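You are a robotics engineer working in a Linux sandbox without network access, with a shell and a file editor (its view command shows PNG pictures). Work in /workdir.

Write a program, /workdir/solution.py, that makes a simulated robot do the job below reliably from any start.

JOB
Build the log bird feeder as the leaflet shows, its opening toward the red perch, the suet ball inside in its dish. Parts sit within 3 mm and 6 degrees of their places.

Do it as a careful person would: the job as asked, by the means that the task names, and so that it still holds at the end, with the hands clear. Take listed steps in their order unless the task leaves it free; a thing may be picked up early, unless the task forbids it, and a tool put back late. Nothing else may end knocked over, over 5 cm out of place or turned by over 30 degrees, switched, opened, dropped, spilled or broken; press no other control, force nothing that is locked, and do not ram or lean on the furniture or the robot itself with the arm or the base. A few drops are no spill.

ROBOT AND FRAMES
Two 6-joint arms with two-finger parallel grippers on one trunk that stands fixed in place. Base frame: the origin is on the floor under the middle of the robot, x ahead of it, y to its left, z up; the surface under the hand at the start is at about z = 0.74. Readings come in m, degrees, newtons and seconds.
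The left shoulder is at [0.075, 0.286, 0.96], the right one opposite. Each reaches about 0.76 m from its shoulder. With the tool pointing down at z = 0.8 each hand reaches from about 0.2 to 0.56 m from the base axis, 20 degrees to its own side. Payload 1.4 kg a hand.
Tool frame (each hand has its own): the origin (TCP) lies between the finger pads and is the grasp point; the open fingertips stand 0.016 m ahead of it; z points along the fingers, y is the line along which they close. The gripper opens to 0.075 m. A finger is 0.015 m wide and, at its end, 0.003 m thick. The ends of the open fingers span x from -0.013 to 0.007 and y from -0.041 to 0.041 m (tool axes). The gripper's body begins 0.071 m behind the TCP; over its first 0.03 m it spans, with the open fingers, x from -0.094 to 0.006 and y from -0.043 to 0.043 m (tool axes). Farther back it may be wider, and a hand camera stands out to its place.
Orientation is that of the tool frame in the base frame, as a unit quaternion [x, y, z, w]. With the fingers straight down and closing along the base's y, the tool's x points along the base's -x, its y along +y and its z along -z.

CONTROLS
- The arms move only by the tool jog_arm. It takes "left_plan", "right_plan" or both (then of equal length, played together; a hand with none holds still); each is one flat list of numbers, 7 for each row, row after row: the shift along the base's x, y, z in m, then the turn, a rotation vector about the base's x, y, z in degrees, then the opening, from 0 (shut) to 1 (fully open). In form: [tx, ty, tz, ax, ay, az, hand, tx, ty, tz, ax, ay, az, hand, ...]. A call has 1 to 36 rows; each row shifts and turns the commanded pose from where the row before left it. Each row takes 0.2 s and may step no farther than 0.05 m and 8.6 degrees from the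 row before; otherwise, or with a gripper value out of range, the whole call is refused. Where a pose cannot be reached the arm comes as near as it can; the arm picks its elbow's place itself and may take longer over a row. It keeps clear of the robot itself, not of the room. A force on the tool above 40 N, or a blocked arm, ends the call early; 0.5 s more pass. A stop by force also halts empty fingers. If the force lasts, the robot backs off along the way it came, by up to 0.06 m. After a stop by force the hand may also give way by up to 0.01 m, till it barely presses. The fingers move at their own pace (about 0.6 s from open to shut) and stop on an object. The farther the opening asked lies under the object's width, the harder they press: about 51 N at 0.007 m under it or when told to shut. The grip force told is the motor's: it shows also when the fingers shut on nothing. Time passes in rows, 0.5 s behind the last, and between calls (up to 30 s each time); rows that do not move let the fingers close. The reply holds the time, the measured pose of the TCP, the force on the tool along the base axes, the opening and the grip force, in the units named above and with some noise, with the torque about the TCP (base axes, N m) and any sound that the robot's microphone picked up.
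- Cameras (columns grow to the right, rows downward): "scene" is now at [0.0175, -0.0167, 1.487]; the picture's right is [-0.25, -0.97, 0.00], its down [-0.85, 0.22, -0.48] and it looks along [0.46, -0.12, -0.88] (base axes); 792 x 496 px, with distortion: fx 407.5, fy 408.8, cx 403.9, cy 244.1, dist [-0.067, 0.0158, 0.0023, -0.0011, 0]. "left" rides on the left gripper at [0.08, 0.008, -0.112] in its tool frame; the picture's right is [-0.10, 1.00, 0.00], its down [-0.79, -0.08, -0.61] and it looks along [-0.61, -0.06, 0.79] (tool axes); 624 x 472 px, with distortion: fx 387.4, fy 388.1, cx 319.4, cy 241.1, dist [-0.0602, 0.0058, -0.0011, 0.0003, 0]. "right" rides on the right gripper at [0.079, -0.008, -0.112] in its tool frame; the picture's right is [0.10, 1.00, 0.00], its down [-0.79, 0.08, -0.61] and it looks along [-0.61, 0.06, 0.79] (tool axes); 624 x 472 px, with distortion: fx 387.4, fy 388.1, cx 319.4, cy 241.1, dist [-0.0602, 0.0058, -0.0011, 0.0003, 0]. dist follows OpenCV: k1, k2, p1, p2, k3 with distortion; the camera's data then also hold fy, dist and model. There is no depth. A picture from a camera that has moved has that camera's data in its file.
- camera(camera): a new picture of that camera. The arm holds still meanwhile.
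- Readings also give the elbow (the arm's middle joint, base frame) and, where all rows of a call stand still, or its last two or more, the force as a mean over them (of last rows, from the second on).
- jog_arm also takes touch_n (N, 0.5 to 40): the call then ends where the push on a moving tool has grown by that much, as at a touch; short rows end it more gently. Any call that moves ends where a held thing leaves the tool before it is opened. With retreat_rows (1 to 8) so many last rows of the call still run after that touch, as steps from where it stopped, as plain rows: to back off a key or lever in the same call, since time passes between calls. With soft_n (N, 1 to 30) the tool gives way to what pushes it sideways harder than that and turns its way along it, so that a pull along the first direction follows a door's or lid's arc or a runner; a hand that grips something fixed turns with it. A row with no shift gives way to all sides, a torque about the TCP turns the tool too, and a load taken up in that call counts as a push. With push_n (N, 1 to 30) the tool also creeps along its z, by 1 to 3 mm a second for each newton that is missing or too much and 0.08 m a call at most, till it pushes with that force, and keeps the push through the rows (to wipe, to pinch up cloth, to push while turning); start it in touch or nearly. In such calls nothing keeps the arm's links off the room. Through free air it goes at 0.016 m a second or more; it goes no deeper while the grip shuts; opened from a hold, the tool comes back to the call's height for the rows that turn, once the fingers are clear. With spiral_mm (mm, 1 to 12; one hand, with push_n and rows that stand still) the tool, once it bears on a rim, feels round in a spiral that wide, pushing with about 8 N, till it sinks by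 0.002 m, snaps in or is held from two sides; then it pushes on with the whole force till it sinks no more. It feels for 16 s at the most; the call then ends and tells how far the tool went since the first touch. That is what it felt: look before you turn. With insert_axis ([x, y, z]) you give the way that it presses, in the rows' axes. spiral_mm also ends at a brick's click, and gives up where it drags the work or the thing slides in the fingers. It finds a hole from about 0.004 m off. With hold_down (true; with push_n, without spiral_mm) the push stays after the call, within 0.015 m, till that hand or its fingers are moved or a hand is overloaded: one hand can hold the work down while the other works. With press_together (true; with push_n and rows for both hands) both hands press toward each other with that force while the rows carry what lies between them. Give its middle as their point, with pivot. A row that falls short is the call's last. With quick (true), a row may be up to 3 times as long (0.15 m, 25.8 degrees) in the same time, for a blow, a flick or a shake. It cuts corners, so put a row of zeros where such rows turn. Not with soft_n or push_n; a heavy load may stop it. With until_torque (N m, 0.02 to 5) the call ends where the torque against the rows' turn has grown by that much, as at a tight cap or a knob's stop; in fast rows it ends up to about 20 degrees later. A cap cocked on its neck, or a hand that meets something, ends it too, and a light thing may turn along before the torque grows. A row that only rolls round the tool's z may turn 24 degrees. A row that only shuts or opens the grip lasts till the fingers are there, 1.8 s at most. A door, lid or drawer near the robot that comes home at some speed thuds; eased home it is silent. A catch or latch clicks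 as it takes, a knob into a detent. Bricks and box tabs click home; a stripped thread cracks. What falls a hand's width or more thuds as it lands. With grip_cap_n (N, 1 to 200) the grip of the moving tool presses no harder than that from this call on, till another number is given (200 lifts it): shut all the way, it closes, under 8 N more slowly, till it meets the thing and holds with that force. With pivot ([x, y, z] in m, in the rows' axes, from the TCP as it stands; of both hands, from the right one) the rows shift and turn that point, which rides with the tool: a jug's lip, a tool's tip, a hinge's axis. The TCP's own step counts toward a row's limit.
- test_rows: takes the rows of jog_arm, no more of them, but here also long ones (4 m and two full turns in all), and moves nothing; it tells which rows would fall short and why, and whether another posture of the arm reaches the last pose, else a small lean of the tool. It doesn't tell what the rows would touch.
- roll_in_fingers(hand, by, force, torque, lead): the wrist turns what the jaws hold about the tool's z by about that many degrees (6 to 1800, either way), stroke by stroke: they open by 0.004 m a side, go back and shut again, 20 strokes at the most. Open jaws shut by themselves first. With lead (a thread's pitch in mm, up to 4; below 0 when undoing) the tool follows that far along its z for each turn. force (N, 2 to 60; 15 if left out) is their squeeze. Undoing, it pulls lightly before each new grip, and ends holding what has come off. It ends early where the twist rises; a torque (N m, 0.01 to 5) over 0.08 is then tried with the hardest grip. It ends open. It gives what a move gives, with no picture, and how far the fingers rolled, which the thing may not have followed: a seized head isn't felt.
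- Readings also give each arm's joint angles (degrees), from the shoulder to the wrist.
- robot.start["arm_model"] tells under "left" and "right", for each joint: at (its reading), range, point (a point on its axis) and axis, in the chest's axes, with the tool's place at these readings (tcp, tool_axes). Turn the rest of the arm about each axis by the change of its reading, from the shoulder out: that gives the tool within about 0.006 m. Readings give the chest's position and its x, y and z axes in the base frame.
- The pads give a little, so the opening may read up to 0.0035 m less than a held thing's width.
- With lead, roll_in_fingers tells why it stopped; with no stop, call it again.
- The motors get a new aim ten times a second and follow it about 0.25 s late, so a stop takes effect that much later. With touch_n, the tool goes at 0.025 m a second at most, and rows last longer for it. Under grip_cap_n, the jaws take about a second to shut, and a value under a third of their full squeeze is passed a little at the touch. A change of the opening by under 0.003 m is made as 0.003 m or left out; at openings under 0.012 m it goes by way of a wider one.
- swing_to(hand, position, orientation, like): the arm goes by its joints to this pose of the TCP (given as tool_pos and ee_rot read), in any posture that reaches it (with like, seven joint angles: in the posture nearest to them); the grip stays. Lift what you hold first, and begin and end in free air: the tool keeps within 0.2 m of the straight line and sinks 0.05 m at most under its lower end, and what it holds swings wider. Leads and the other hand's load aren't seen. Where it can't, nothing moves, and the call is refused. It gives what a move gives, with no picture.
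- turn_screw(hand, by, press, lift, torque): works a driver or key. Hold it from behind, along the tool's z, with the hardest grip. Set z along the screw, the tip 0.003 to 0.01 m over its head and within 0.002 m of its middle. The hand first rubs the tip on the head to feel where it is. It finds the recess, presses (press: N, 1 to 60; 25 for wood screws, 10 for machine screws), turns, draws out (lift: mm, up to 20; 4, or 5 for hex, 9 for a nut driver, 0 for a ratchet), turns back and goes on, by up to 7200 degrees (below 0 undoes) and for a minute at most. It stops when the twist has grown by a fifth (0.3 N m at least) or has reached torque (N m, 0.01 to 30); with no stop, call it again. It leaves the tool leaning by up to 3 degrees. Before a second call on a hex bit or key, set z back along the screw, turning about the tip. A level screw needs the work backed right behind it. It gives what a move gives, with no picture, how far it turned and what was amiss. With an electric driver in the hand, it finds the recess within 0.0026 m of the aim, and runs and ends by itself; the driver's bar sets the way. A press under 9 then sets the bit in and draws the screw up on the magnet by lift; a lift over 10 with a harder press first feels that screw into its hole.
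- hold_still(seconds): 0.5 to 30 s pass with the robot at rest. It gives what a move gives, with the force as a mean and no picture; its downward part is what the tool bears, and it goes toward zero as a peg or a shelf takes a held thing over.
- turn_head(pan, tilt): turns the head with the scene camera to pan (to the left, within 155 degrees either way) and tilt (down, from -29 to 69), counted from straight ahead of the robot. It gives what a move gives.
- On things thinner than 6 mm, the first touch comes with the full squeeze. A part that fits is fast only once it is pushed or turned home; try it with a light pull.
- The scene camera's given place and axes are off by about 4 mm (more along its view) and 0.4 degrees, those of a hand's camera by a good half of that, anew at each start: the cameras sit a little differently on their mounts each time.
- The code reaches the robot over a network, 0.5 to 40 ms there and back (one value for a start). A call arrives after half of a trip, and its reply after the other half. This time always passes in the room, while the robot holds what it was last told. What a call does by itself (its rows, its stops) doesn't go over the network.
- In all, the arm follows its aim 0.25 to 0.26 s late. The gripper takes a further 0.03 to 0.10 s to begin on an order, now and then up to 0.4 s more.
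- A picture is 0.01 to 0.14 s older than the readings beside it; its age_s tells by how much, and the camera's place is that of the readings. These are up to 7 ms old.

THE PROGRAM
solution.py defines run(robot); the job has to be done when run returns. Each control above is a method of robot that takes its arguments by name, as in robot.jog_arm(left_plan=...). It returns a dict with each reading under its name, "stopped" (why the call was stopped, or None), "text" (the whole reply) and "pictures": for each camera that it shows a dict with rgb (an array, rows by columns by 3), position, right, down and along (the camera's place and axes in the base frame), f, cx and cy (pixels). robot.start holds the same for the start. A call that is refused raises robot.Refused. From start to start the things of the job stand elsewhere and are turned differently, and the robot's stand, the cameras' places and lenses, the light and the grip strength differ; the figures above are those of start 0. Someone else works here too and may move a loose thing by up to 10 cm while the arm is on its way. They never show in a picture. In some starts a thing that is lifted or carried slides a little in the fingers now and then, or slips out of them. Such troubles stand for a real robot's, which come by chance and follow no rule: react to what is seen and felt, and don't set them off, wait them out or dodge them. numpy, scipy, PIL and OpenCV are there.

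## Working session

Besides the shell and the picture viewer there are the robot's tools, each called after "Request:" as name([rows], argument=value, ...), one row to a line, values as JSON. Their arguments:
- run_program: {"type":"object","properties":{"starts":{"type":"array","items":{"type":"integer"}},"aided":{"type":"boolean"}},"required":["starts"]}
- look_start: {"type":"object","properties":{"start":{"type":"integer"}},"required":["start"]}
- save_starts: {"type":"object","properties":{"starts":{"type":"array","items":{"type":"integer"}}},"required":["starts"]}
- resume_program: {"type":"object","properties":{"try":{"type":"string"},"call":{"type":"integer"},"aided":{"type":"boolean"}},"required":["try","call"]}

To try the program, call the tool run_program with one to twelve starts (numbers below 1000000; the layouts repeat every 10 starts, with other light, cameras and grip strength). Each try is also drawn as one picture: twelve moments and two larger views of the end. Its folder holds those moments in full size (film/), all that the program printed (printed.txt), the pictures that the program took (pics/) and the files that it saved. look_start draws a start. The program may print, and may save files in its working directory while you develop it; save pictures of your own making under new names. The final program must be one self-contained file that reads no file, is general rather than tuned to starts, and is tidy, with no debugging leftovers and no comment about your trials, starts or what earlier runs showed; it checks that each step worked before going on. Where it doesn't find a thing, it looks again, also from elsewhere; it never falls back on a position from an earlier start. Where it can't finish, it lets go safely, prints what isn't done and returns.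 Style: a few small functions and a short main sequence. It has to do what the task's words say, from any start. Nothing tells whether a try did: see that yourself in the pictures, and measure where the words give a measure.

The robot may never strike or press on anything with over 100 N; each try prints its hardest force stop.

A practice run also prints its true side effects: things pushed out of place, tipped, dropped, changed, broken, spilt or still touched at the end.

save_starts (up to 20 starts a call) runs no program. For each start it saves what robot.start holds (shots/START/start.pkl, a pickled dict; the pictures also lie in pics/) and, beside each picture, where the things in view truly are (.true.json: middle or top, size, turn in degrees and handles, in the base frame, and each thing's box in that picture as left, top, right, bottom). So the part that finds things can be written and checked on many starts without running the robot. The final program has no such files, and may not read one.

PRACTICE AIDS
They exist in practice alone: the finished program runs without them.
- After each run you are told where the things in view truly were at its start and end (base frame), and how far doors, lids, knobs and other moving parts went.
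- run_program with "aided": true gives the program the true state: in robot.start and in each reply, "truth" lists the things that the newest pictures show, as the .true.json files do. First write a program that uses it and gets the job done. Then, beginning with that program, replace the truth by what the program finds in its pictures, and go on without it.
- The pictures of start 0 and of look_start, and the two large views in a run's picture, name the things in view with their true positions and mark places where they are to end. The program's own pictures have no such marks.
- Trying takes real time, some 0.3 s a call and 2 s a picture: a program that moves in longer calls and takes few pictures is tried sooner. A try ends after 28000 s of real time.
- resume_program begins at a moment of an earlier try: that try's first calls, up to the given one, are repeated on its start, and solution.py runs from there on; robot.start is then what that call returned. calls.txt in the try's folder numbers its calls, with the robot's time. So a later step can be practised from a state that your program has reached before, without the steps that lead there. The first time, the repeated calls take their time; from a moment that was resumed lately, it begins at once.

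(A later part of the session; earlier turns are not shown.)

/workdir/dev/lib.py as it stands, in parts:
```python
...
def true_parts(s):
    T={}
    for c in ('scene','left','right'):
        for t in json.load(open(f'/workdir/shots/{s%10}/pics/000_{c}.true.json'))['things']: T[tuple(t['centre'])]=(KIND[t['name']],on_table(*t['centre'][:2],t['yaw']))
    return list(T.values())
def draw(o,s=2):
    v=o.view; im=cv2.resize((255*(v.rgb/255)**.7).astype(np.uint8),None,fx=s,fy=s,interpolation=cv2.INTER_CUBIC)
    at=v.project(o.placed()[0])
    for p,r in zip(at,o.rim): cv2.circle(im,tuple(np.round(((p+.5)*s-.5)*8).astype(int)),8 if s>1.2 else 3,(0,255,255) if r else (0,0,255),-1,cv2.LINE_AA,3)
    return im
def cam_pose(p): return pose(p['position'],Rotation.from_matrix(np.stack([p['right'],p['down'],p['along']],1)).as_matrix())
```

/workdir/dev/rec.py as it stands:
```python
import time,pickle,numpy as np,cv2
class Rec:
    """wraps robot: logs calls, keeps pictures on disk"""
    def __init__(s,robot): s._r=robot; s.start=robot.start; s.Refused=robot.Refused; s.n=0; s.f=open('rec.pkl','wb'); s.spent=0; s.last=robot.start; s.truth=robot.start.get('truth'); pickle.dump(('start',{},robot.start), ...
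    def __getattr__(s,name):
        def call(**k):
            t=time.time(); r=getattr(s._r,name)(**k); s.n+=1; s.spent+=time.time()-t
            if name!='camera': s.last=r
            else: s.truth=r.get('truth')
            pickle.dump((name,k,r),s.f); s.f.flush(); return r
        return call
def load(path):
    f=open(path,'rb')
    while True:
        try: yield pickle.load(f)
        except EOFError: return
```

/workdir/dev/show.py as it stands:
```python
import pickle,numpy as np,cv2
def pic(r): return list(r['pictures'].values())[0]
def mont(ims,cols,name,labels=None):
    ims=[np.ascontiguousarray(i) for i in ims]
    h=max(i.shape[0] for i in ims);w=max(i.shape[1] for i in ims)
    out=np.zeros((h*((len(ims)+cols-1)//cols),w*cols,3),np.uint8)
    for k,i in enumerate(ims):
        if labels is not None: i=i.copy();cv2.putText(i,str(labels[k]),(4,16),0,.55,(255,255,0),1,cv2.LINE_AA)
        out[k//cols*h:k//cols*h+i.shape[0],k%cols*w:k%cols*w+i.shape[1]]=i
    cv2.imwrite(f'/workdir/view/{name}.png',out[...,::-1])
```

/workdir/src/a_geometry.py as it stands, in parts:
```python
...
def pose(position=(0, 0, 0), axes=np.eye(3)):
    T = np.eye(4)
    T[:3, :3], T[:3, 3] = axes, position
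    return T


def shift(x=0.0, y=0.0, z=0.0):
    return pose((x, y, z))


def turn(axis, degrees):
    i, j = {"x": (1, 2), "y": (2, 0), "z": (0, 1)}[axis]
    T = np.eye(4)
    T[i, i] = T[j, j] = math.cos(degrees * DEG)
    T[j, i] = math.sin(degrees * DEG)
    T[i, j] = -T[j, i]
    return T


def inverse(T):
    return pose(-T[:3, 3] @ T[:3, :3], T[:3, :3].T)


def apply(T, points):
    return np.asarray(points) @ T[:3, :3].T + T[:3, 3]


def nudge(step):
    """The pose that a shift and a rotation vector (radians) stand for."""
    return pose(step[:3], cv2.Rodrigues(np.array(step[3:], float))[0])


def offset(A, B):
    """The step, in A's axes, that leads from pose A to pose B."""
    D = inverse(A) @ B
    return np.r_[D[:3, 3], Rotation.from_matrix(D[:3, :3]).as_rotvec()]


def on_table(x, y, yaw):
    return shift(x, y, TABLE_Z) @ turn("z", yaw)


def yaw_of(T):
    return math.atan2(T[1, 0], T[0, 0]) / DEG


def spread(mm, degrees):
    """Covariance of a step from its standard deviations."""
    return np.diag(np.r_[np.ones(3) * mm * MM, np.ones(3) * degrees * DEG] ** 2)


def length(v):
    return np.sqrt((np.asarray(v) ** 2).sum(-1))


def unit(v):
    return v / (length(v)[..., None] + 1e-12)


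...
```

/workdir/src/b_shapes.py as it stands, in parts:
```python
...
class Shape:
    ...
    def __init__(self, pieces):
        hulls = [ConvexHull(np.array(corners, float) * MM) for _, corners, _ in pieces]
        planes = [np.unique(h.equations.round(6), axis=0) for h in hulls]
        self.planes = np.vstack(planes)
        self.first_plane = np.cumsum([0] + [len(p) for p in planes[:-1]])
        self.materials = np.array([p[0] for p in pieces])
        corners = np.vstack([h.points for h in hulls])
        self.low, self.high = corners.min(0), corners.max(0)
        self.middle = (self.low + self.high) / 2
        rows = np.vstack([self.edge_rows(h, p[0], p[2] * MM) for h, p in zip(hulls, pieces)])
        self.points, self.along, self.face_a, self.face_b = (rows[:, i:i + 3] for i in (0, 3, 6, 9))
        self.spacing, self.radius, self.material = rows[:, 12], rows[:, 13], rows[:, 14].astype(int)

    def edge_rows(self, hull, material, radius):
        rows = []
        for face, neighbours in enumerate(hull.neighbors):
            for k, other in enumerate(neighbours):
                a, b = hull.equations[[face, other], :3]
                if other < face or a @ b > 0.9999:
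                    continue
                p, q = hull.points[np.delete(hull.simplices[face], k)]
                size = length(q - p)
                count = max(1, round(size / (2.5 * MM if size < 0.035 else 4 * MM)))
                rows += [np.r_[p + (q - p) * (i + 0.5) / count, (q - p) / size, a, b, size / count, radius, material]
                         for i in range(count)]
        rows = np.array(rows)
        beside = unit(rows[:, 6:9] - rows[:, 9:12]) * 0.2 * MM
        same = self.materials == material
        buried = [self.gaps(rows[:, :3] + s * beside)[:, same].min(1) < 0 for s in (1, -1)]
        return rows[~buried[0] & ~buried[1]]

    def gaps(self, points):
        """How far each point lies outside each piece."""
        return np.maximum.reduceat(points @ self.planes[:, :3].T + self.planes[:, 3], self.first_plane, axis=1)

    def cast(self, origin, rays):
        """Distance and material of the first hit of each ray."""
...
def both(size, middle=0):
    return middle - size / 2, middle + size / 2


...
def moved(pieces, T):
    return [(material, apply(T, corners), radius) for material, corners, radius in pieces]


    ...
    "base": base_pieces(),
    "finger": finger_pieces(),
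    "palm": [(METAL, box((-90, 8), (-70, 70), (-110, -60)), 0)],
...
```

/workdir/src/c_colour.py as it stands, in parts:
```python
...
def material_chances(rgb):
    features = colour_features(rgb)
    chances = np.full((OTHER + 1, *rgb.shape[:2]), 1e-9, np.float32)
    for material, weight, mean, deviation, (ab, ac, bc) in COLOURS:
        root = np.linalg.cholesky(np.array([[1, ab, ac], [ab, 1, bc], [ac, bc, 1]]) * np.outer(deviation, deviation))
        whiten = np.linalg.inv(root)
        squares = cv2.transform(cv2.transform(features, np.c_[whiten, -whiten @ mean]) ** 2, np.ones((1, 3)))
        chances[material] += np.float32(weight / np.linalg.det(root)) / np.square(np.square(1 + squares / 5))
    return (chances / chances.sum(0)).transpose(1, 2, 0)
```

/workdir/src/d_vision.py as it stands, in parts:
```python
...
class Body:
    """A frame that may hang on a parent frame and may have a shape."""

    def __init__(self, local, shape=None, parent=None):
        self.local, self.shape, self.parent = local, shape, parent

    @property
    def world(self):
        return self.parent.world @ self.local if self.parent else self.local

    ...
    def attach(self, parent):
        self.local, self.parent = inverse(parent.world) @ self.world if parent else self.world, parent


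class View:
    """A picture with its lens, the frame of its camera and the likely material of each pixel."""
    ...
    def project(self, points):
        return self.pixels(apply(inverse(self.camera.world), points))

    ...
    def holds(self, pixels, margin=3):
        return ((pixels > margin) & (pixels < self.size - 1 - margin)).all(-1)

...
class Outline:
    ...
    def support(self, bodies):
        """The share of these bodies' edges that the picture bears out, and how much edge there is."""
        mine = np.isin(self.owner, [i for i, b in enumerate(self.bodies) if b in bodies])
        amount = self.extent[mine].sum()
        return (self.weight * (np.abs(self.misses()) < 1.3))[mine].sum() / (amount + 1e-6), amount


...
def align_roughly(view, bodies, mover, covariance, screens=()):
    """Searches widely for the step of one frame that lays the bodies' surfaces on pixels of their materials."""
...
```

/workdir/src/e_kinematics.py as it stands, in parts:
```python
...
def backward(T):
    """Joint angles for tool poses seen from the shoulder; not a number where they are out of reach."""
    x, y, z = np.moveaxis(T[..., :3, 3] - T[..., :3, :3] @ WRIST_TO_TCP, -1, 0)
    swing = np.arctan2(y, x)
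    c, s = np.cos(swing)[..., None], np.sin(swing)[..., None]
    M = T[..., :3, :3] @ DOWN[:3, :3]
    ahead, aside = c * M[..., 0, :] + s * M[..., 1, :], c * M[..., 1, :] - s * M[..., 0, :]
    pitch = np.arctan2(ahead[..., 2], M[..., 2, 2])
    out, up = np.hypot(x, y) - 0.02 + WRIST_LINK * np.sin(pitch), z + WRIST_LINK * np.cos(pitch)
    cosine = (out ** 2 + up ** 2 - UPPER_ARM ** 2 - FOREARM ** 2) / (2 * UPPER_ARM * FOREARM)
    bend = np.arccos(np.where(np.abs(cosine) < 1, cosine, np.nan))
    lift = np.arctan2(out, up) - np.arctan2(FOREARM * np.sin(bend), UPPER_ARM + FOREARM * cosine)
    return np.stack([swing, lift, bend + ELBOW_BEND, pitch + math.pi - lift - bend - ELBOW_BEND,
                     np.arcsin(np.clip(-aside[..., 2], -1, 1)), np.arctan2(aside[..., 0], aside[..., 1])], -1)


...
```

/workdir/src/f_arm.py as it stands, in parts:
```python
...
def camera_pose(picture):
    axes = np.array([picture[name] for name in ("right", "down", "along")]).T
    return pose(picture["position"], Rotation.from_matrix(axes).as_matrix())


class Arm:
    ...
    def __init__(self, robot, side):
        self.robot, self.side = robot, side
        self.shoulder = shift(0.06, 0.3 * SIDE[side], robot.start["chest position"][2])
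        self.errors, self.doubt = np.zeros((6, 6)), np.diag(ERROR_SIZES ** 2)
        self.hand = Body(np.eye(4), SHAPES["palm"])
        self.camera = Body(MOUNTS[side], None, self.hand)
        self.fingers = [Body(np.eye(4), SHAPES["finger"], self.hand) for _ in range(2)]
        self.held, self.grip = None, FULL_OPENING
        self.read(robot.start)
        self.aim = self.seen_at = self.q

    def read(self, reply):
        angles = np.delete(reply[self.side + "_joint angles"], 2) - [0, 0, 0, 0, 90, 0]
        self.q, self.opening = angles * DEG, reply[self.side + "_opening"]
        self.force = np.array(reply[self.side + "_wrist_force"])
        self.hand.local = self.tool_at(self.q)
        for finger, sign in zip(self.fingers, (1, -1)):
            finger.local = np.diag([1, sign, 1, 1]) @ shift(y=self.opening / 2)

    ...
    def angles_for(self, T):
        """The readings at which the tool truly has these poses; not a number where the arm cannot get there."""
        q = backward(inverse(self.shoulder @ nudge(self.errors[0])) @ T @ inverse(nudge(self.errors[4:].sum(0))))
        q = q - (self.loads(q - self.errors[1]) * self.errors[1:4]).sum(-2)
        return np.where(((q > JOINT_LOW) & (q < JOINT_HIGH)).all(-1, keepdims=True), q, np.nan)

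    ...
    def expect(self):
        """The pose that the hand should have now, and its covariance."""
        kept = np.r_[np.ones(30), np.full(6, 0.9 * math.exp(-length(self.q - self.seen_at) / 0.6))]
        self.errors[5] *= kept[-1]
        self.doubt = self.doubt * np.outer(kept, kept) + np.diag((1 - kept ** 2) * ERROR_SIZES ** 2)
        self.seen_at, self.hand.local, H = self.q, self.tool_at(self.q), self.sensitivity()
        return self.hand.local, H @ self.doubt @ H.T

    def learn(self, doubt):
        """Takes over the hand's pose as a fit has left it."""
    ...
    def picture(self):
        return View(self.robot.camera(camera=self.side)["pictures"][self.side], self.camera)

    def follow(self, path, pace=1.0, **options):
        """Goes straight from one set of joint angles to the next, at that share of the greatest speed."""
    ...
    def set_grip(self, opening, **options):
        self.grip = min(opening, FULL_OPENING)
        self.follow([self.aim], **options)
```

View /workdir/runs/009_start7/film.png

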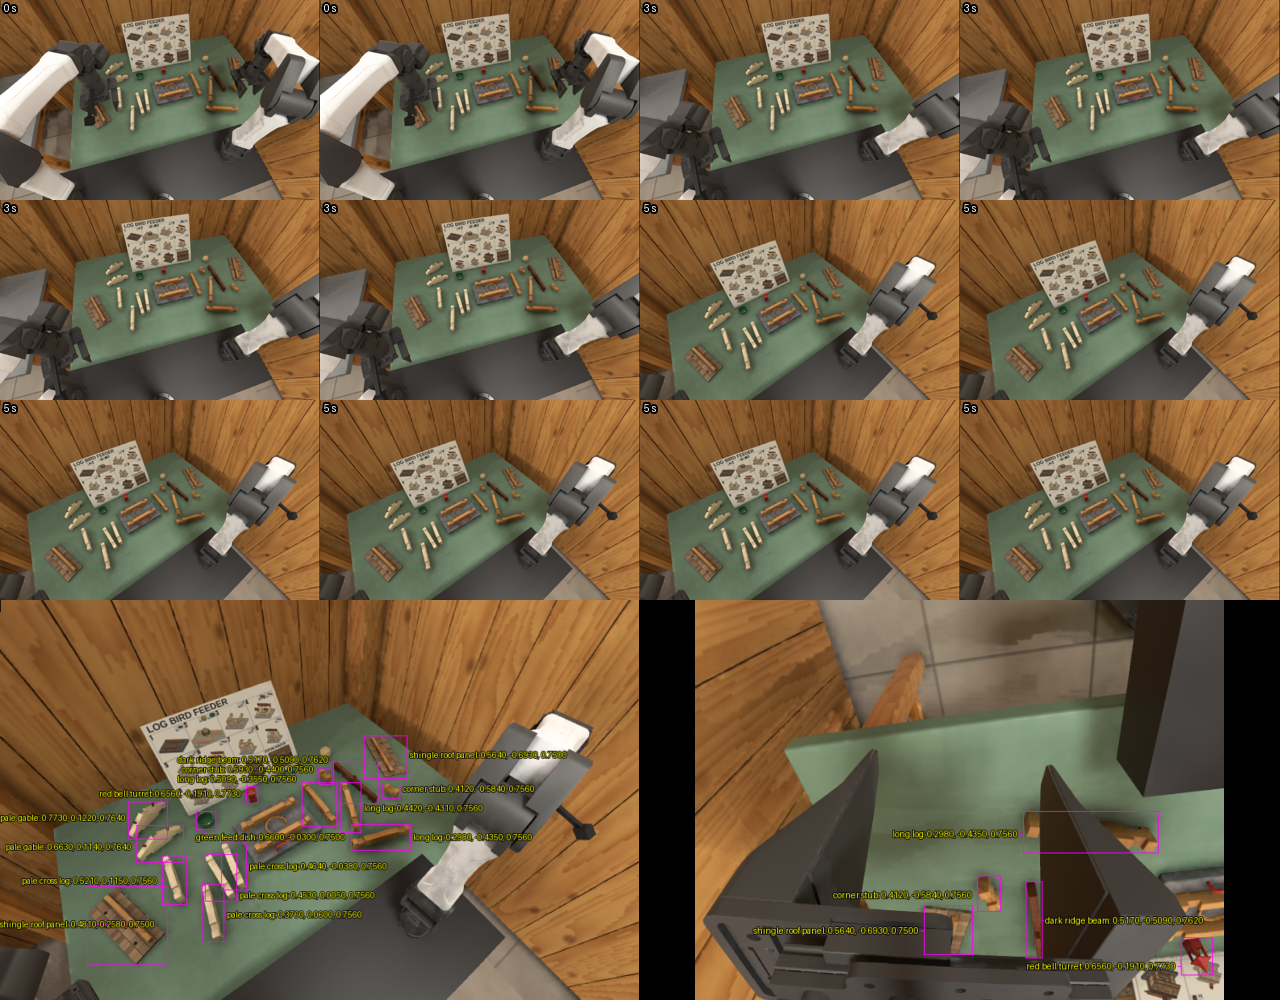

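```bash
cd /workdir; python - <<'E'
import re
def sub(f,a,b):
    s=open(f).read(); assert a in s,(f,a); open(f,'w').write(s.replace(a,b))
sub('src/f_arm.py','''        angles = np.delete(reply[self.side + "_joint angles"], 2) - [0, 0, 0, 0, 90, 0]
        self.q, self.opening = angles * DEG, reply[self.side + "_opening"]
''','''        tool = pose(reply[self.side + "_tool_pos"], Rotation.from_quat(reply[self.side + "_ee_rot"]).as_matrix())
        self.q, self.opening = backward(inverse(self.shoulder) @ tool), reply[self.side + "_opening"]
''')
sub('src/e_kinematics.py','np.arccos(np.where(np.abs(cosine) < 1, cosine, np.nan))','np.arccos(np.clip(cosine, -1, 1))')
sub('src/e_kinematics.py','; not a number where they are out of reach.','; the elbow comes out straight where they are out of reach.')
E
cat > dev/ed.py <<'E'
def sub(f,a,b,n=1):
    import glob
    f=glob.glob(f'/workdir/src/{f}*.py')[0]; s=open(f).read(); assert s.count(a)>=1,(f,a); assert n==0 or s.count(a)==n,(f,a,s.count(a)); open(f,'w').write(s.replace(a,b))
E
cd dev; cat > t.py <<'E'
from lib import *
from rec import load
S={}
for s in range(10):
    S[s]=[pic(r) for n,k,r in load(f'/workdir/runs/009_start{s}/rec.pkl') if n=='camera']
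pickle.dump(S,open('scenes.pkl','wb'))
ims=[cv2.resize(S[7][0]['rgb'][200:,:260],None,fx=2,fy=2,interpolation=cv2.INTER_CUBIC),cv2.resize(S[7][1]['rgb'][100:396,532:],None,fx=2,fy=2,interpolation=cv2.INTER_CUBIC)]
L=pickle.load(open('/workdir/runs/007_start2/log.pkl','rb'))
print([(r['name'],list(r['pictures'])) for r in L])
ims+=[pic(r)['rgb'][:,:624] for r in L[8:12]]
mont([(255*(i/255)**.55).astype(np.uint8) for i in ims],3,'a')
E
python t.py
```

```text
[(1, ['left']), (1, ['right']), (0.6, ['left']), (0.6, ['right']), (0.24, ['left']), (0.24, ['right']), (0, ['left']), (0, ['right']), (1, ['left']), (1, ['right']), ('hand0', ['left']), ('hand45', ['left']), ('hand90', ['left']), ('hand-60', ['left']), ('hand', ['left']), ('hand', ['left']), ('hand', ['left'])]
```

View /workdir/view/a.png

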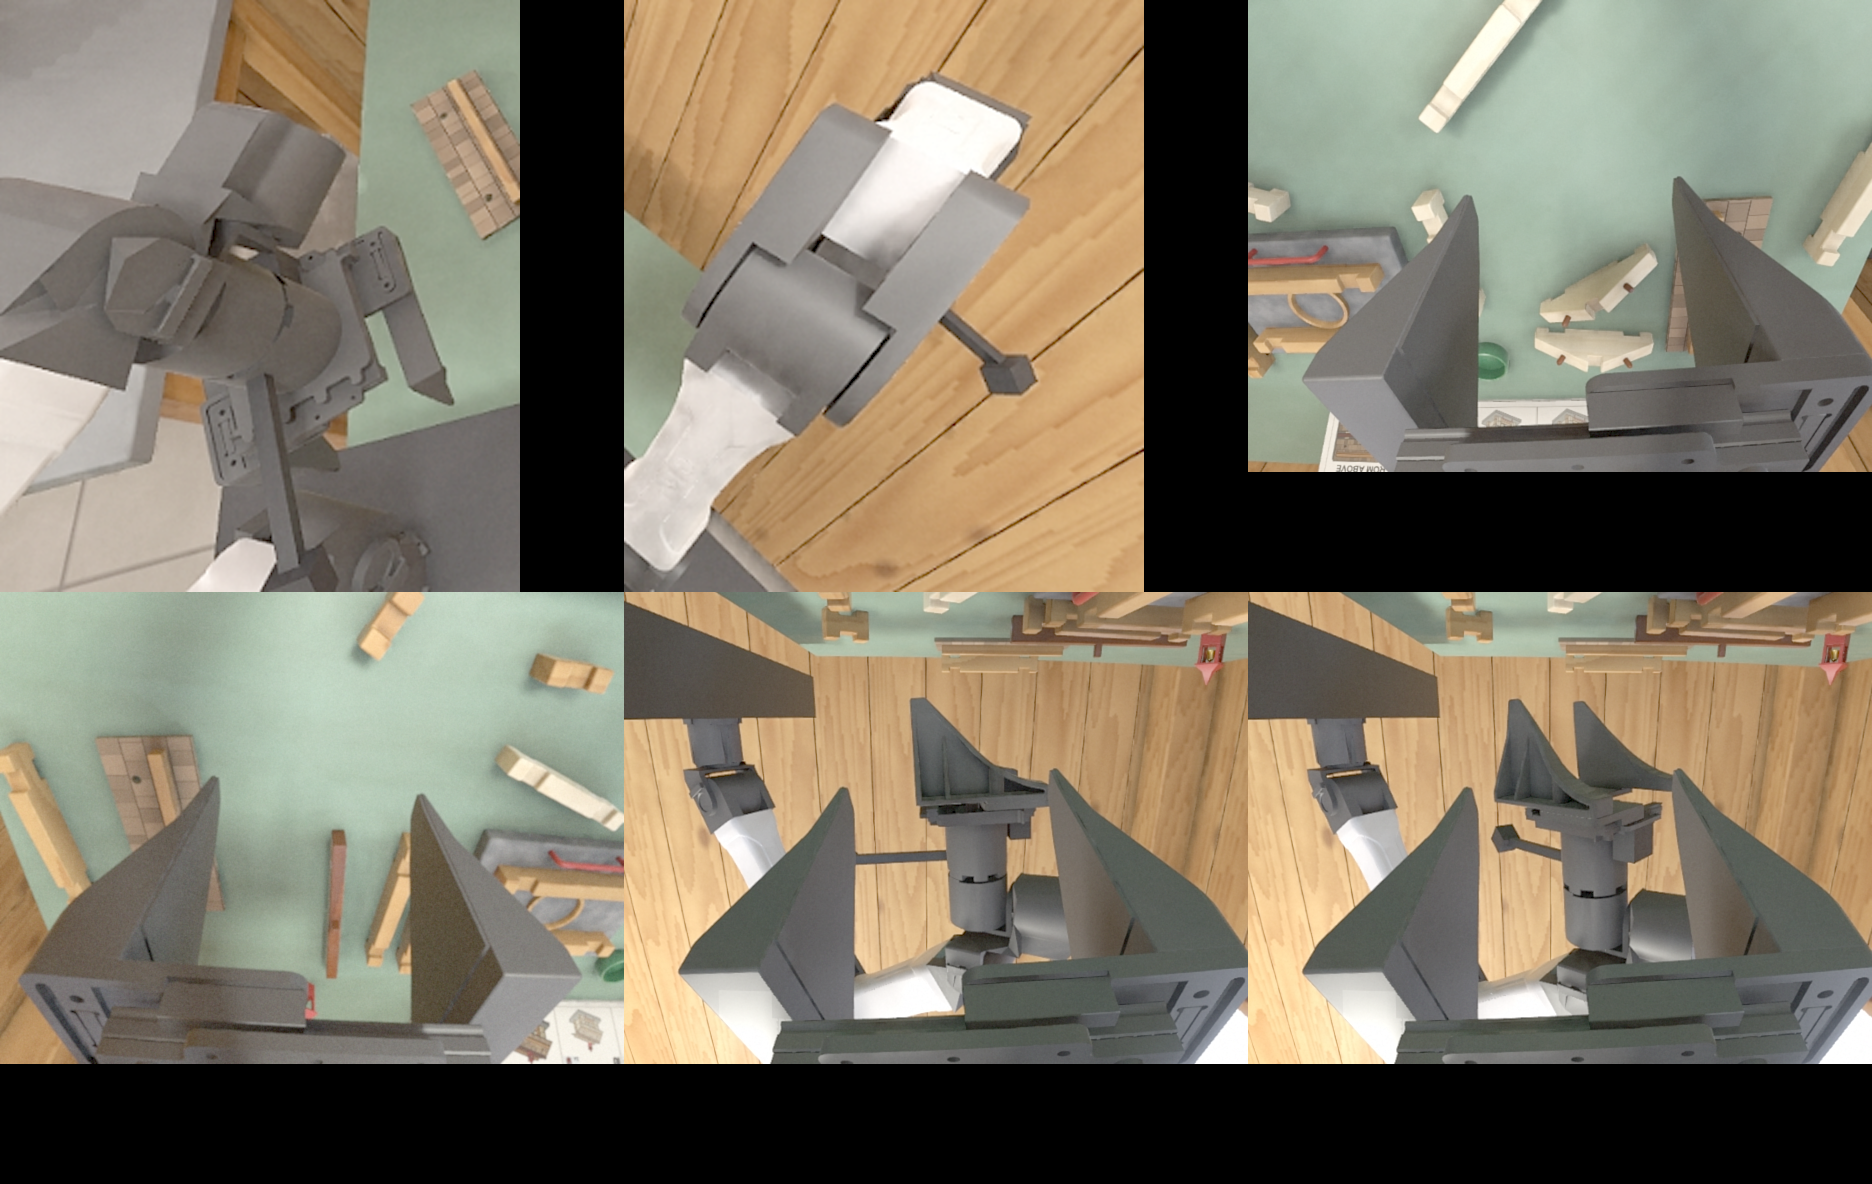

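```bash
cd /workdir/dev; python - <<'E'
from ed import sub
sub('b_','''rows[:, 12], rows[:, 13], rows[:, 14].astype(int)
''','''rows[:, 12], rows[:, 13], rows[:, 14].astype(int)
        self.corners = corners[ConvexHull(corners).vertices]
        self.sprinkle(hulls)

    def sprinkle(self, hulls, count=150):
        """Spreads spots evenly over the surface."""
        dice = np.random.default_rng(0)
        triangles = np.vstack([h.points[h.simplices] for h in hulls])
        normals = np.vstack([h.equations[:, :3] for h in hulls])
        materials = np.repeat(self.materials, [len(h.simplices) for h in hulls])
        areas = length(np.cross(triangles[:, 1] - triangles[:, 0], triangles[:, 2] - triangles[:, 0])) / 2
        faces = dice.choice(len(areas), 2000, p=areas / areas.sum())
        points = (dice.dirichlet(np.ones(3), len(faces))[..., None] * triangles[faces]).sum(1)
        room = 1.0 * (self.gaps(points + normals[faces] * 0.2 * MM).min(1) > 0)
        self.spot_area, chosen = areas.sum() * room.mean() / count, []
        for _ in range(count):
            chosen.append(room.argmax())
            room = np.minimum(room, length(points - points[chosen[-1]]))
        self.spots, self.spot_normals, self.spot_materials = points[chosen], normals[faces[chosen]], materials[faces[chosen]]
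''')
sub('b_','''    "finger":''','''    "leaflet": moved([(PALE, box(both(420), (0, 3), (0, 297)), 0)], turn("x", -30)),
    "finger":''')
sub('a_','''def shift(x=0.0, y=0.0, z=0.0):
    return pose((x, y, z))


def turn(axis, degrees):
    i, j = {"x": (1, 2), "y": (2, 0), "z": (0, 1)}[axis]
    T = np.eye(4)
    T[i, i] = T[j, j] = math.cos(degrees * DEG)
    T[j, i] = math.sin(degrees * DEG)
    T[i, j] = -T[j, i]
    return T


def inverse(T):
    return pose(-T[:3, 3] @ T[:3, :3], T[:3, :3].T)


def apply(T, points):
    return np.asarray(points) @ T[:3, :3].T + T[:3, 3]
''','''def shift(x=0.0, y=0.0, z=0.0):
    T = np.zeros((*np.broadcast(x, y, z).shape, 4, 4)) + np.eye(4)
    T[..., 0, 3], T[..., 1, 3], T[..., 2, 3] = x, y, z
    return T


def turn(axis, degrees):
    i, j = {"x": (1, 2), "y": (2, 0), "z": (0, 1)}[axis]
    T, angle = np.zeros((*np.shape(degrees), 4, 4)) + np.eye(4), np.radians(degrees)
    T[..., i, i] = T[..., j, j] = np.cos(angle)
    T[..., j, i], T[..., i, j] = np.sin(angle), -np.sin(angle)
    return T


inverse = np.linalg.inv


def apply(T, points):
    return np.asarray(points) @ T[..., :3, :3].swapaxes(-1, -2) + (T[..., None, :3, 3] if T.ndim > 2 else T[:3, 3])
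''')
sub('d_','''        self.local, self.shape, self.parent = local, shape, parent
''','''        self.local, self.kind, self.shape, self.parent = local, kind, SHAPES.get(kind), parent
''')
sub('d_','local, shape=None, parent','local, kind=None, parent')
sub('f_','SHAPES["palm"]','"palm"'); sub('f_','SHAPES["finger"]','"finger"')
sub('c_','''    return (chances / chances.sum(0))''','''    chances[PALE] += chances[SLATE] * 9 * (rgb[..., 0] > 235)
    return (chances / chances.sum(0))''')
E
cat > ../src/d_vision2.py <<'E'
# ---------------------------------------------------------------- finding things on the table

def on_plane(view, pixels, height=0.0):
    eye, rays = view.camera.world[:3, 3], view.rays(np.asarray(pixels, float))
    return eye + rays * ((TABLE_Z + height - eye[2]) / np.minimum(rays[:, 2], -0.05))[:, None]


def cloth_outline(view):
    cloth = cv2.morphologyEx((view.chances[..., CLOTH] > 0.7).astype(np.uint8), cv2.MORPH_OPEN, np.ones((7, 7)))
    return cv2.convexHull(np.argwhere(cloth.T).astype(np.int32))[:, 0]


class Search:
    """Finds things in a view by the pixels that their surfaces would cover; each pixel serves one thing only."""

    def __init__(self, view):
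        self.view, self.dice = view, np.random.default_rng(0)
        self.gains = view.chances - 0.2 - 0.6 * view.chances[..., [CLOTH]]
        self.gains[[0, -1]] = self.gains[:, [0, -1]] = -0.05

    def keep_within(self, outline):
        self.gains[cv2.fillConvexPoly(np.zeros(self.gains.shape[:2], np.uint8), outline, 1) == 0] = -0.05

    def strike(self, body):
        corners = self.view.project(apply(body.world, body.shape.corners))
        low, high = (np.clip(c, 0, self.view.size).astype(int) for c in (corners.min(0) - 3, corners.max(0) + 4))
        if (high > low).all():
            pixels = np.mgrid[low[0]:high[0], low[1]:high[1]].T
            owner = self.view.cast(self.view.rays(pixels.reshape(-1, 2).astype(float)), [body])[2]
            covered = cv2.dilate((owner == 0).reshape(pixels.shape[:2]).astype(np.uint8), np.ones((3, 3)))
            self.gains[low[1]:high[1], low[0]:high[0]][covered > 0] = -0.05

    def score(self, shape, T):
        """The gain of each pose, and the area that it shows."""
        seen = (inverse(self.view.camera.world) @ T).astype(np.float32)
        spots = apply(seen, shape.spots.astype(np.float32))
        toward = -(unit(seen[:, None, :3, 3]) @ seen[:, :3, :3])[:, 0]
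        areas = np.maximum(toward @ shape.spot_normals.T, 0) * shape.spot_area
        u, v = np.moveaxis(np.clip(self.view.pixels(spots) + 0.5, 0, self.view.size - 1).astype(int), -1, 0)
        return (self.gains[v, u, shape.spot_materials] * areas).sum(1), areas.sum(1)

    def best(self, kind, rest=np.eye(4)):
        """The gain, the gain per area and the pose of the best match for a thing that rests in the given way."""
        shape, dice = SHAPES[kind], self.dice
        seeds = np.argwhere(cv2.blur(self.gains[..., np.unique(shape.materials)[:2] if kind == "roof" else shape.materials[:1]].max(2), (3, 3)).T > 0.4)
        if len(seeds) < 5:
            return 0, 0, rest
        middle = apply(rest, shape.middle)
        centred = shift(-middle[0], -middle[1]) @ rest
        tries = np.c_[on_plane(self.view, dice.choice(seeds, 3000), middle[2])[:, :2], dice.uniform(0, 360, 3000)]
        radius = length(shape.high - shape.low) / 2
        for step in (0.2, 0.15, 0.1, 0.05, 0.03, 0.015, 0):
            gain, area = self.score(shape, on_table(*tries.T) @ centred)
            order = np.argsort(-gain)[:30]
            scatter = dice.normal(size=(10, 30, 3)) * dice.random((10, 30, 3)) * [radius, radius, 1 / DEG] * step
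            tries = np.vstack([tries[order], *(tries[order] + scatter)])
        return gain[order[0]], gain[order[0]] / area[order[0]], on_table(*tries[0]) @ centred
E
cat > det.py <<'E'
from lib import *
S=pickle.load(open('scenes.pkl','rb')); ims=[]; W={}
for s in range(10):
  for k in (0,):
    t=time.time(); p=S[s][k] if s!=2 else pickle.load(open('/workdir/shots/2/start.pkl','rb'))['pictures']['scene']; v=View(p,Body(cam_pose(p))); se=Search(v); B=[]; Q=[]
    for group in (['leaflet'],['base'],['roof']*2,['ridge'],['long']*3,['stub']*2,['gable']*2+['cross']*4,['turret'],['dish'],['ball']):
        while group:
            (g,q,T),kind=max(((se.best(k),k) for k in set(group)),key=lambda x:x[0][0]); group.remove(kind)
            if q>.1: b=Body(T,kind); B.append(b); Q.append(q); se.strike(b)
        if kind=='leaflet': se.keep_within(cloth_outline(v))
    t1=time.time()
    pr={b:(b.local,spread([8,8,.05],[.02,.02,10])) for b in B}; pr[v.camera]=(v.camera.local,spread([3,3,6],.4))
    o,D=fit([v],B,pr,(5,3,2,2)); tp=true_parts(s); txt=''
    for b,q in zip(B,Q):
        c=[offset(b.local,T) for k,T in tp if k==b.kind]
        if c: e=min(c,key=lambda e:length(e[:3]))*U; m={'turret':90,'roof':360,'dish':.01}.get(b.kind,180); txt+=f' {b.kind[:2]}:{q:.1f}/{o[0].support([b])[0]:.1f}/{length(e[:3]):.0f}/{(e[5]+m/2)%m-m/2:.0f}'.replace('0.','.')
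        else: txt+=f' {b.kind}:{q:.2f}/{o[0].support([b])[0]:.1f} {b.local[0,3]:.3f},{b.local[1,3]:.3f},{yaw_of(b.local):.0f}'
    tb=on_plane(v,cloth_outline(v)); print(s,f'{t1-t:.1f} {time.time()-t1:.1f}',txt,tb.min(0)[:2],tb.max(0)[:2]); ims.append(draw(o[0],2)[40:800,200:1500]); W[s]=[(b.kind,b.local) for b in B]
pickle.dump(W,open('layouts.pkl','wb'))
mont([ims[8]],1,'a')
E
python det.py
```

```text
0 0.8 0.4  leaflet:0.25/0.2 0.755,-0.174,-100 base:0.49/0.6 0.514,-0.200,-90 ro:.5/.5/8/0 ro:.5/.6/10/1 ri:.5/.7/9/0 lo:.7/.7/8/0 lo:.6/.7/9/0 lo:.6/.7/7/0 st:.6/.7/9/2 st:.7/.7/8/-1 ga:.7/.7/10/0 ga:.6/.7/10/0 cr:.6/.7/10/-0 cr:.6/.8/8/1 cr:.7/.9/8/0 cr:.6/.8/10/-0 tu:.6/.7/11/-2 di:.5/.6/9/0 ball:0.48/0.6 0.646,-0.423,-50 [ 0.15 -0.8 ] [0.94 0.43]
1 0.9 0.4  leaflet:0.39/0.4 0.852,-0.191,-91 base:0.51/0.7 0.505,-0.193,-90 ro:.6/.6/11/0 ro:.5/.7/9/0 ri:.5/.8/7/0 lo:.5/.3/34/-28 lo:.4/.8/7/0 lo:.4/.7/6/0 st:.6/.7/8/1 st:.5/.5/215/-20 ga:.7/.9/10/0 cr:.5/.2/338/84 cr:.6/.8/9/-1 ga:.6/.5/270/-74 cr:.6/.9/8/-0 cr:.6/.8/8/-0 tu:.7/.7/7/4 di:.5/.8/9/-0 ball:0.59/0.2 0.871,-0.442,28 [ 0.13 -0.79] [0.93 0.41]
2 0.8 0.4  leaflet:0.39/0.7 0.726,0.112,-90 base:0.44/0.5 0.507,-0.005,-90 ro:.6/.7/10/0 ro:.5/.6/2/0 ri:.3/.7/5/0 lo:.4/.5/3/0 lo:.5/.8/4/0 lo:.5/.7/4/0 st:.5/.6/5/-0 st:.5/.7/4/1 ga:.6/.7/8/1 ga:.6/.7/8/1 cr:.7/.8/8/0 cr:.6/.8/5/0 cr:.6/.8/7/0 cr:.3/.6/10/1 tu:.6/.8/5/9 di:.5/.8/7/0 ball:0.49/0.6 0.665,-0.031,48 [ 0.18 -0.6 ] [0.92 0.59]
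3 0.8 0.4  leaflet:0.36/0.6 0.704,-0.221,-90 base:0.48/0.6 0.502,-0.191,-90 ro:.6/.7/10/-0 ro:.6/.6/14/-0 ri:.5/.8/12/-0 lo:.6/.8/10/-1 lo:.7/.8/15/-1 lo:.5/.7/11/-0 st:.6/.7/14/1 st:.6/.7/13/1 ga:.6/.5/383/-62 ga:.6/.5/189/-10 cr:.6/.8/7/-0 cr:.5/.5/161/20 cr:.6/.9/8/0 cr:.4/.4/250/-4 tu:.7/.8/9/-1 di:.5/.6/13/0 ball:0.50/0.6 0.644,-0.327,14 [ 0.14 -0.78] [0.92 0.41]
4 0.8 0.4  leaflet:0.25/0.5 0.713,-0.154,-86 base:0.50/0.7 0.515,-0.198,-90 ro:.6/.6/8/-1 ro:.5/.7/12/-0 ri:.5/.8/10/0 lo:.5/.7/11/0 lo:.5/.8/12/0 lo:.5/.7/12/0 st:.6/.8/12/1 st:.6/.8/12/-1 ga:.7/.8/8/-0 cr:.6/.8/10/1 cr:.6/.8/7/-1 ga:.7/.5/210/62 cr:.6/.9/10/-1 cr:.5/.6/241/-29 tu:.6/.8/9/0 di:.6/.4/12/-0 ball:0.51/0.5 0.655,-0.523,-21 [ 0.15 -0.79] [0.93 0.39]
5 0.8 0.4  leaflet:0.33/0.5 0.733,-0.273,-91 base:0.49/0.6 0.513,-0.252,-90 ro:.6/.6/13/-0 ro:.6/.7/4/0 ri:.5/.8/6/1 lo:.6/.7/7/1 lo:.6/.8/6/0 lo:.5/.8/7/0 st:.6/.7/9/0 st:.6/.7/7/-0 ga:.7/.8/10/0 ga:.6/.7/11/0 cr:.7/.8/10/1 cr:.6/.8/10/1 cr:.7/.9/10/-0 cr:.7/.9/9/0 tu:.6/.8/7/6 di:.6/.6/5/-0 ball:0.53/0.7 0.663,-0.179,14 [ 0.14 -0.85] [0.94 0.35]
6 0.8 0.4  leaflet:0.27/0.2 0.794,-0.278,-101 base:0.50/0.7 0.507,-0.245,-90 ro:.5/.7/9/-0 ro:.5/.7/6/-0 ri:.5/.8/6/0 lo:.7/.7/5/-0 lo:.6/.7/6/0 lo:.4/.7/5/0 st:.6/.7/6/-0 st:.6/.7/6/-1 ga:.7/.8/7/0 ga:.7/.5/125/66 cr:.7/.9/6/0 cr:.7/.9/6/-0 cr:.3/.1/371/-87 cr:.5/.6/293/21 tu:.6/.7/4/11 di:.5/.7/7/-0 ball:0.52/0.6 0.504,-0.400,-30 [ 0.14 -0.84] [0.93 0.36]
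7 0.8 0.4  leaflet:0.27/0.5 0.717,-0.198,-90 base:0.46/0.6 0.502,-0.197,-90 ro:.6/.6/3/-0 ro:.5/.7/9/-0 ri:.5/.8/6/-0 lo:.6/.7/3/-1 lo:.5/.7/4/0 lo:.4/.6/4/-0 st:.6/.8/5/1 st:.6/.7/5/1 ga:.6/.7/5/-0 ga:.5/.6/6/0 cr:.6/.8/3/-0 cr:.6/.8/3/-0 cr:.6/.9/3/0 cr:.6/.9/3/0 tu:.6/.7/3/8 di:.5/.6/8/-0 ball:0.58/0.6 0.688,-0.503,-1 [ 0.14 -0.79] [0.92 0.4 ]
8 0.8 0.4  leaflet:0.31/0.5 0.715,-0.147,-91 base:0.44/0.5 0.501,-0.146,-90 ro:.5/.5/2/0 ro:.4/.6/12/-0 ri:.4/.7/9/0 lo:.6/.8/9/-0 lo:.5/.7/8/0 lo:.5/.7/8/0 st:.6/.7/9/-2 st:.6/.7/7/1 ga:.7/.7/4/1 ga:.6/.6/5/1 cr:.6/.7/3/-0 cr:.6/.8/4/-0 cr:.6/.8/4/0 cr:.7/.8/4/-0 tu:.6/.8/9/3 di:.4/.7/8/0 ball:0.42/0.5 0.643,-0.110,35 [ 0.14 -0.73] [0.92 0.45]
9 0.8 0.4  leaflet:0.47/0.7 0.724,-0.153,-90 base:0.46/0.6 0.511,-0.150,-90 ro:.5/.6/9/0 ro:.4/.6/6/-0 ri:.3/.5/6/0 lo:.7/.8/9/-0 lo:.5/.7/7/1 lo:.5/.7/7/0 st:.7/.8/5/-2 st:.6/.8/7/1 ga:.6/.4/184/63 ga:.5/.4/128/9 cr:.6/.7/7/-0 cr:.5/.6/196/-7 cr:.6/.8/7/0 cr:.5/.6/62/3 tu:.6/.8/5/2 di:.6/.4/4/-0 ball:0.51/0.6 0.646,-0.185,-12 [ 0.15 -0.74] [0.93 0.44]
```

View /workdir/view/a.png

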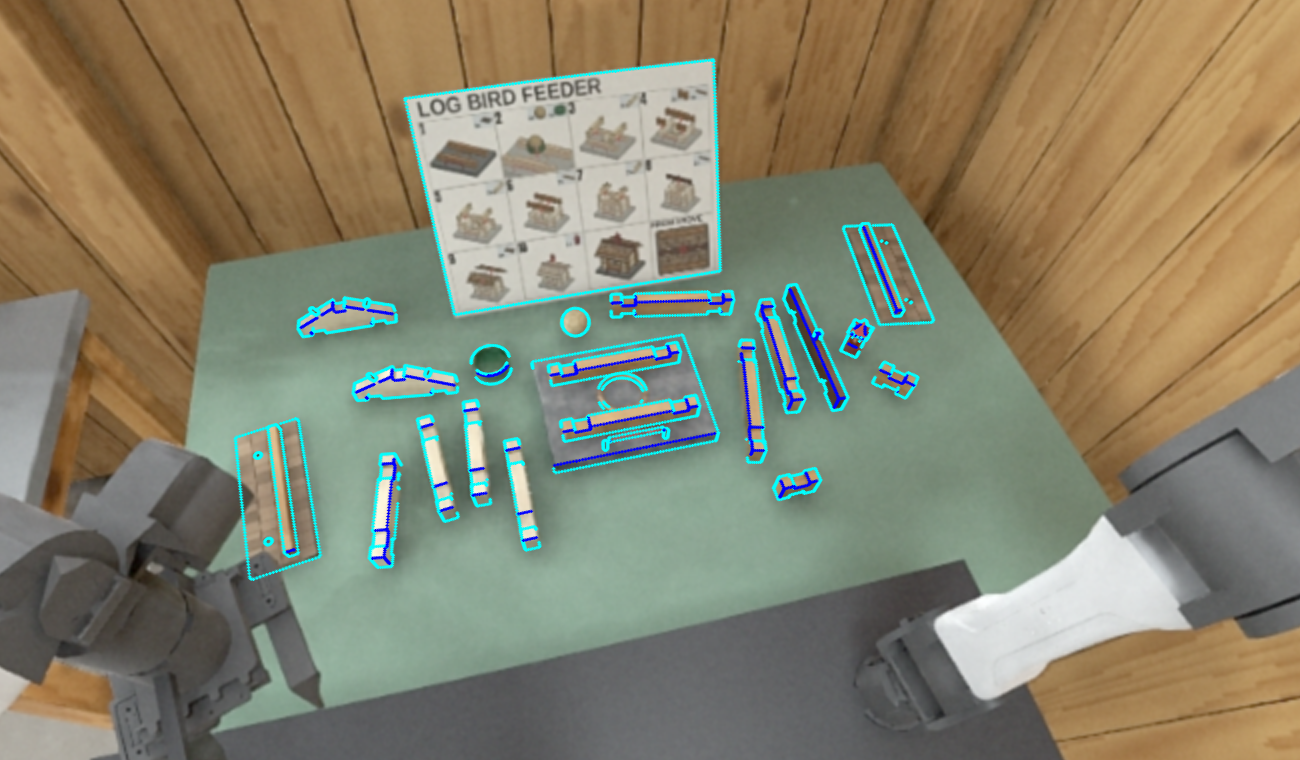

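```bash
cd /workdir
cd dev; python - <<'E'
from ed import sub
sub('f_','''        return View(self.robot.camera(camera=self.side)["pictures"][self.side], self.camera)
''','''        picture = self.robot.camera(camera=self.side)["pictures"][self.side]
        self.q = backward(inverse(self.shoulder) @ camera_pose(picture) @ inverse(MOUNTS[self.side]))
        return View(picture, self.camera)

    def find_fingers(self):
        """Measures how the camera sits on its mount."""
        view = self.picture()
        view.chances[..., METAL] += view.chances[..., SLATE]
        fit([view], self.fingers, {self.camera: (MOUNTS[self.side], spread([1.5, 1.5, 3], 0.25))}, (20, 10, 5, 3), [self.hand])
''')
E
cat > exp.py <<'E'
from lib import *
from rec import Rec
class X:
    def __init__(s,robot,layout):
        s.robot=robot=Rec(robot); s.out=open('out.txt','w'); s.t0=time.time(); s.n=0
        s.A={h:Arm(robot,h) for h in SIDE}
        for a in s.A.values(): a.find_fingers()
        s.B=[Body(T,k) for k,T in pickle.load(open('/workdir/dev/layouts.pkl','rb'))[layout] if k!='leaflet']
        s.base=s.B[0]
    def p(s,*a): print(f'[{s.robot.n} {time.time()-s.t0:.0f}s]',*a,file=s.out,flush=True)
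    def near(s,x,y): return min(s.B,key=lambda b:length(b.world[:2,3]-[x,y]))
    def look(s,a,rough=False,save=None):
        v=a.picture(); pr={a.hand:a.expect()}; scr=[a.hand,*a.fingers]
        if rough: align_roughly(v,[b for b in s.B if b is not a.held],a.hand,pr[a.hand][1],scr)
        B=[b for b in s.B if v.holds(v.project(apply(b.world,b.shape.spots))).any()]
        for b in B:
            if b is a.held: pr[b]=(b.local,spread([2,.5,2],[1,3,1]))
            elif b.parent: pr[b]=(b.local,spread(1,1))
            elif b is not s.base: pr[b]=(b.local,spread([2,2,.05],[.02,.02,1.5]))
        o,D=fit([v],B,pr,(12,6,3,2),scr); s.surprise=offset(pr[a.hand][0],a.hand.local)*U; a.learn(D[a.hand]); s.o=o[0]; s.D=D
        if save: cv2.imwrite(f'o_{save}.jpg',draw(o[0],1.5)[...,::-1])
        return o[0].support(B)[0]
    def line(s,a,T0,T1,n=4):
        d=offset(T0,T1); q=a.angles_for(np.array([T0@nudge(d*f) for f in np.linspace(0,1,n+1)])); assert np.isfinite(q).all(),(T0,T1); return q
    def stroke(s,a,goal,h=.025,sg=None,lag=None,pace=.12,via=(),**k):
        q=s.line(a,shift(z=h)@goal,goal,max(2,round(h/.005)))
        if sg is None: sg=np.where(q[-1]-q[-2]>-.05*JOINT_FRICTION,1,-1)
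        if lag is None: lag=sg*JOINT_FRICTION
        a.follow([*via,q[0]-2.5*sg*JOINT_FRICTION,q[0]-2.5*sg*JOINT_FRICTION,*(q+lag)],[.6]*len(via)+[.6,1,1]+[pace]*(len(q)-1),**k); return sg,lag
def grasp(x,z,pitch,flip=0): return shift(x,0,z)@turn('z',flip)@turn('y',-pitch)@DOWN
E
cat > ../solution.py <<'E'
import sys; sys.path.insert(0,'/workdir/dev')
from exp import *
def run(robot):
    x=X(robot,0); a=x.A['right']; x.A['left'].follow([np.array([85,0,105,72,0,0])*DEG])
    b=x.near(.335,-.08)
    if b.local[0,0]<0: b.local=b.local@turn('z',180)
    G=grasp(.0,.025,25); a.grip=.045
    a.follow([a.angles_for(shift(z=.12)@b.world@G)]); x.p('hover',x.look(a,True,'hover'),x.surprise,(a.aim-a.q)/DEG)
    x.stroke(a,shift(z=.035)@b.world@G); x.p('low',x.look(a,False,'low'),x.surprise,(a.aim-a.q)/DEG)
    x.stroke(a,b.world@G,.035); x.p('at',x.look(a),x.surprise,(a.aim-a.q)/DEG,offset(b.world@G,a.hand.world)*U)
    a.set_grip(0); x.p(x.robot.last['text'].replace('\n','; ')); b.attach(a.hand); a.held=b; b.local=shift(y=-b.local[1,3])@b.local
    x.p('shut',x.look(a,save='shut'),x.surprise,offset(inverse(G),b.local)*U)
    a.follow(list(x.line(a,a.hand.world,shift(z=.09)@a.hand.world)),.5); x.p('up',x.look(a),x.surprise,offset(inverse(G),b.local)*U)
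    seat=x.base.world@shift(.065,0,.033)@turn('z',90)
    a.follow([a.angles_for(shift(z=.06)@seat@inverse(b.local))]); x.p('over',x.look(a,save='over'),x.surprise,offset(inverse(G),b.local)*U)
    hov=shift(z=.018)@seat
    for pace in (.12,.05):
        goal=hov@inverse(b.local); sg=lag=None
        for i in range(7):
            if i: lag=a.aim-a.q
            sg,lag=x.stroke(a,hov@inverse(b.local),.02,sg,lag,pace); sp=x.look(a,save='hov'); x.p('stroke',pace,f'{sp:.2f}','err',offset(hov,b.world)*U,'lag',(a.aim-a.q)/DEG,'inhand',offset(inverse(G),b.local)*U,a.force)
    x.p(sg,a.q/DEG)
    lag=a.aim-a.q; err=a.errors.copy()
    for dx,dy in ((0,0),(.6,0),(1.2,0),(1.8,0),(-.6,0),(-1.2,0),(-1.8,0),(0,.6),(0,1.2),(0,1.8),(0,-.6),(0,-1.2),(0,-1.8),(0,0)):
        up=a.angles_for(shift(z=.02)@a.hand.world); a.errors=err.copy()
        x.stroke(a,seat@shift(dx*MM,dy*MM,.002)@inverse(b.local),.03,sg,lag,via=[up]); sp=x.look(a,save='in'); x.p('try',dx,dy,f'{sp:.2f}','err',offset(seat,b.world)*U,'lag',(a.aim-a.q)/DEG,'inhand',offset(inverse(G),b.local)*U,a.force)
    a.set_grip(.034); b.attach(x.base); a.held=None; x.p('open',x.look(a,save='open'),offset(seat,b.world)*U)
    a.follow(list(x.line(a,a.hand.world,shift(z=.07)@a.hand.world)),.5); x.p('away',x.look(a,save='away'),offset(seat,b.world)*U)
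    G=x.base.world@shift(0,-.045,.022)@grasp(-.02,.028,0,180)
    if not np.isfinite(a.angles_for(G)).all(): G=G@turn('z',180)
    a.grip=.03; a.follow([a.angles_for(shift(z=.07)@G)]); x.look(a); x.stroke(a,shift(z=.02)@G); x.look(a); x.stroke(a,G); x.look(a,save='sill'); a.set_grip(0); x.p('sill',a.opening,a.force)
    T=a.hand.world
    for i in range(1,5):
        a.follow([a.angles_for(shift(x=-.003*i)@T)]); x.p('pull',i*3,(a.hand.world[:3,3]-T[:3,3])*1e3,a.force)
        if length(a.force)>15: break
    a.set_grip(.03); a.follow(list(x.line(a,a.hand.world,shift(z=.07)@a.hand.world)),.5)
E
```

```text
(no output)
```

Request:
run_program(starts=[0], aided=true)

```text
start 0: the program ran to its end; ended at 118 s after 88 calls; force stops 0; side effects: none; picture: runs/010_start0/film.png
truly, at the start (base frame, m): pale cross log middle [0.647, -0.247, 0.756], turned -61.0 degrees; pale cross log middle [0.335, -0.08, 0.756], turned 2.0 degrees; pale cross log middle [0.389, 0.029, 0.756], turned -17.0 degrees; pale cross log middle [0.503, 0.221, 0.756], turned 2.0 degrees; long log middle [0.504, -0.393, 0.756], turned 11.0 degrees; long log middle [0.246, -0.298, 0.756], turned -100.0 degrees; long log middle [0.384, -0.454, 0.756], turned -6.0 degrees; corner stub middle [0.496, -0.58, 0.756], turned 37.0 degrees; corner stub middle [0.41, -0.555, 0.756], turned 118.0 degrees; pale gable middle [0.571, 0.071, 0.764], turned -81.0 degrees; pale gable middle [0.675, 0.045, 0.764], turned -91.0 degrees; dark ridge beam middle [0.525, -0.502, 0.762], turned 0.0 degrees; shingle roof panel middle [0.352, 0.196, 0.75], turned -78.0 degrees; shingle roof panel middle [0.554, -0.671, 0.75], turned -178.0 degrees; red bell turret middle [0.724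, -0.537, 0.773], turned 122.0 degrees; green feed dish middle [0.65, -0.097, 0.75], turned -168.0 degrees
truly, at the end (base frame, m): pale cross log middle [0.647, -0.247, 0.756], turned -61.0 degrees; pale cross log middle [0.505, -0.265, 0.789], turned 0.0 degrees; pale cross log middle [0.389, 0.029, 0.756], turned -17.0 degrees; pale cross log middle [0.503, 0.221, 0.756], turned 2.0 degrees; long log middle [0.504, -0.393, 0.756], turned 11.0 degrees; long log middle [0.246, -0.298, 0.756], turned -100.0 degrees; pale gable middle [0.571, 0.071, 0.764], turned -81.0 degrees; pale gable middle [0.675, 0.045, 0.764], turned -91.0 degrees; shingle roof panel middle [0.352, 0.196, 0.75], turned -78.0 degrees; shingle roof panel middle [0.554, -0.671, 0.75], turned -178.0 degrees; green feed dish middle [0.65, -0.097, 0.75], turned -168.0 degrees; suet ball middle [0.636, -0.422, 0.76], turned -93.0 degrees; feeder base middle [0.505, -0.2, 0.763], turned -90.0 degrees; leaflet middle [0.805, -0.185, 0.873], turned -91.0 degrees
```

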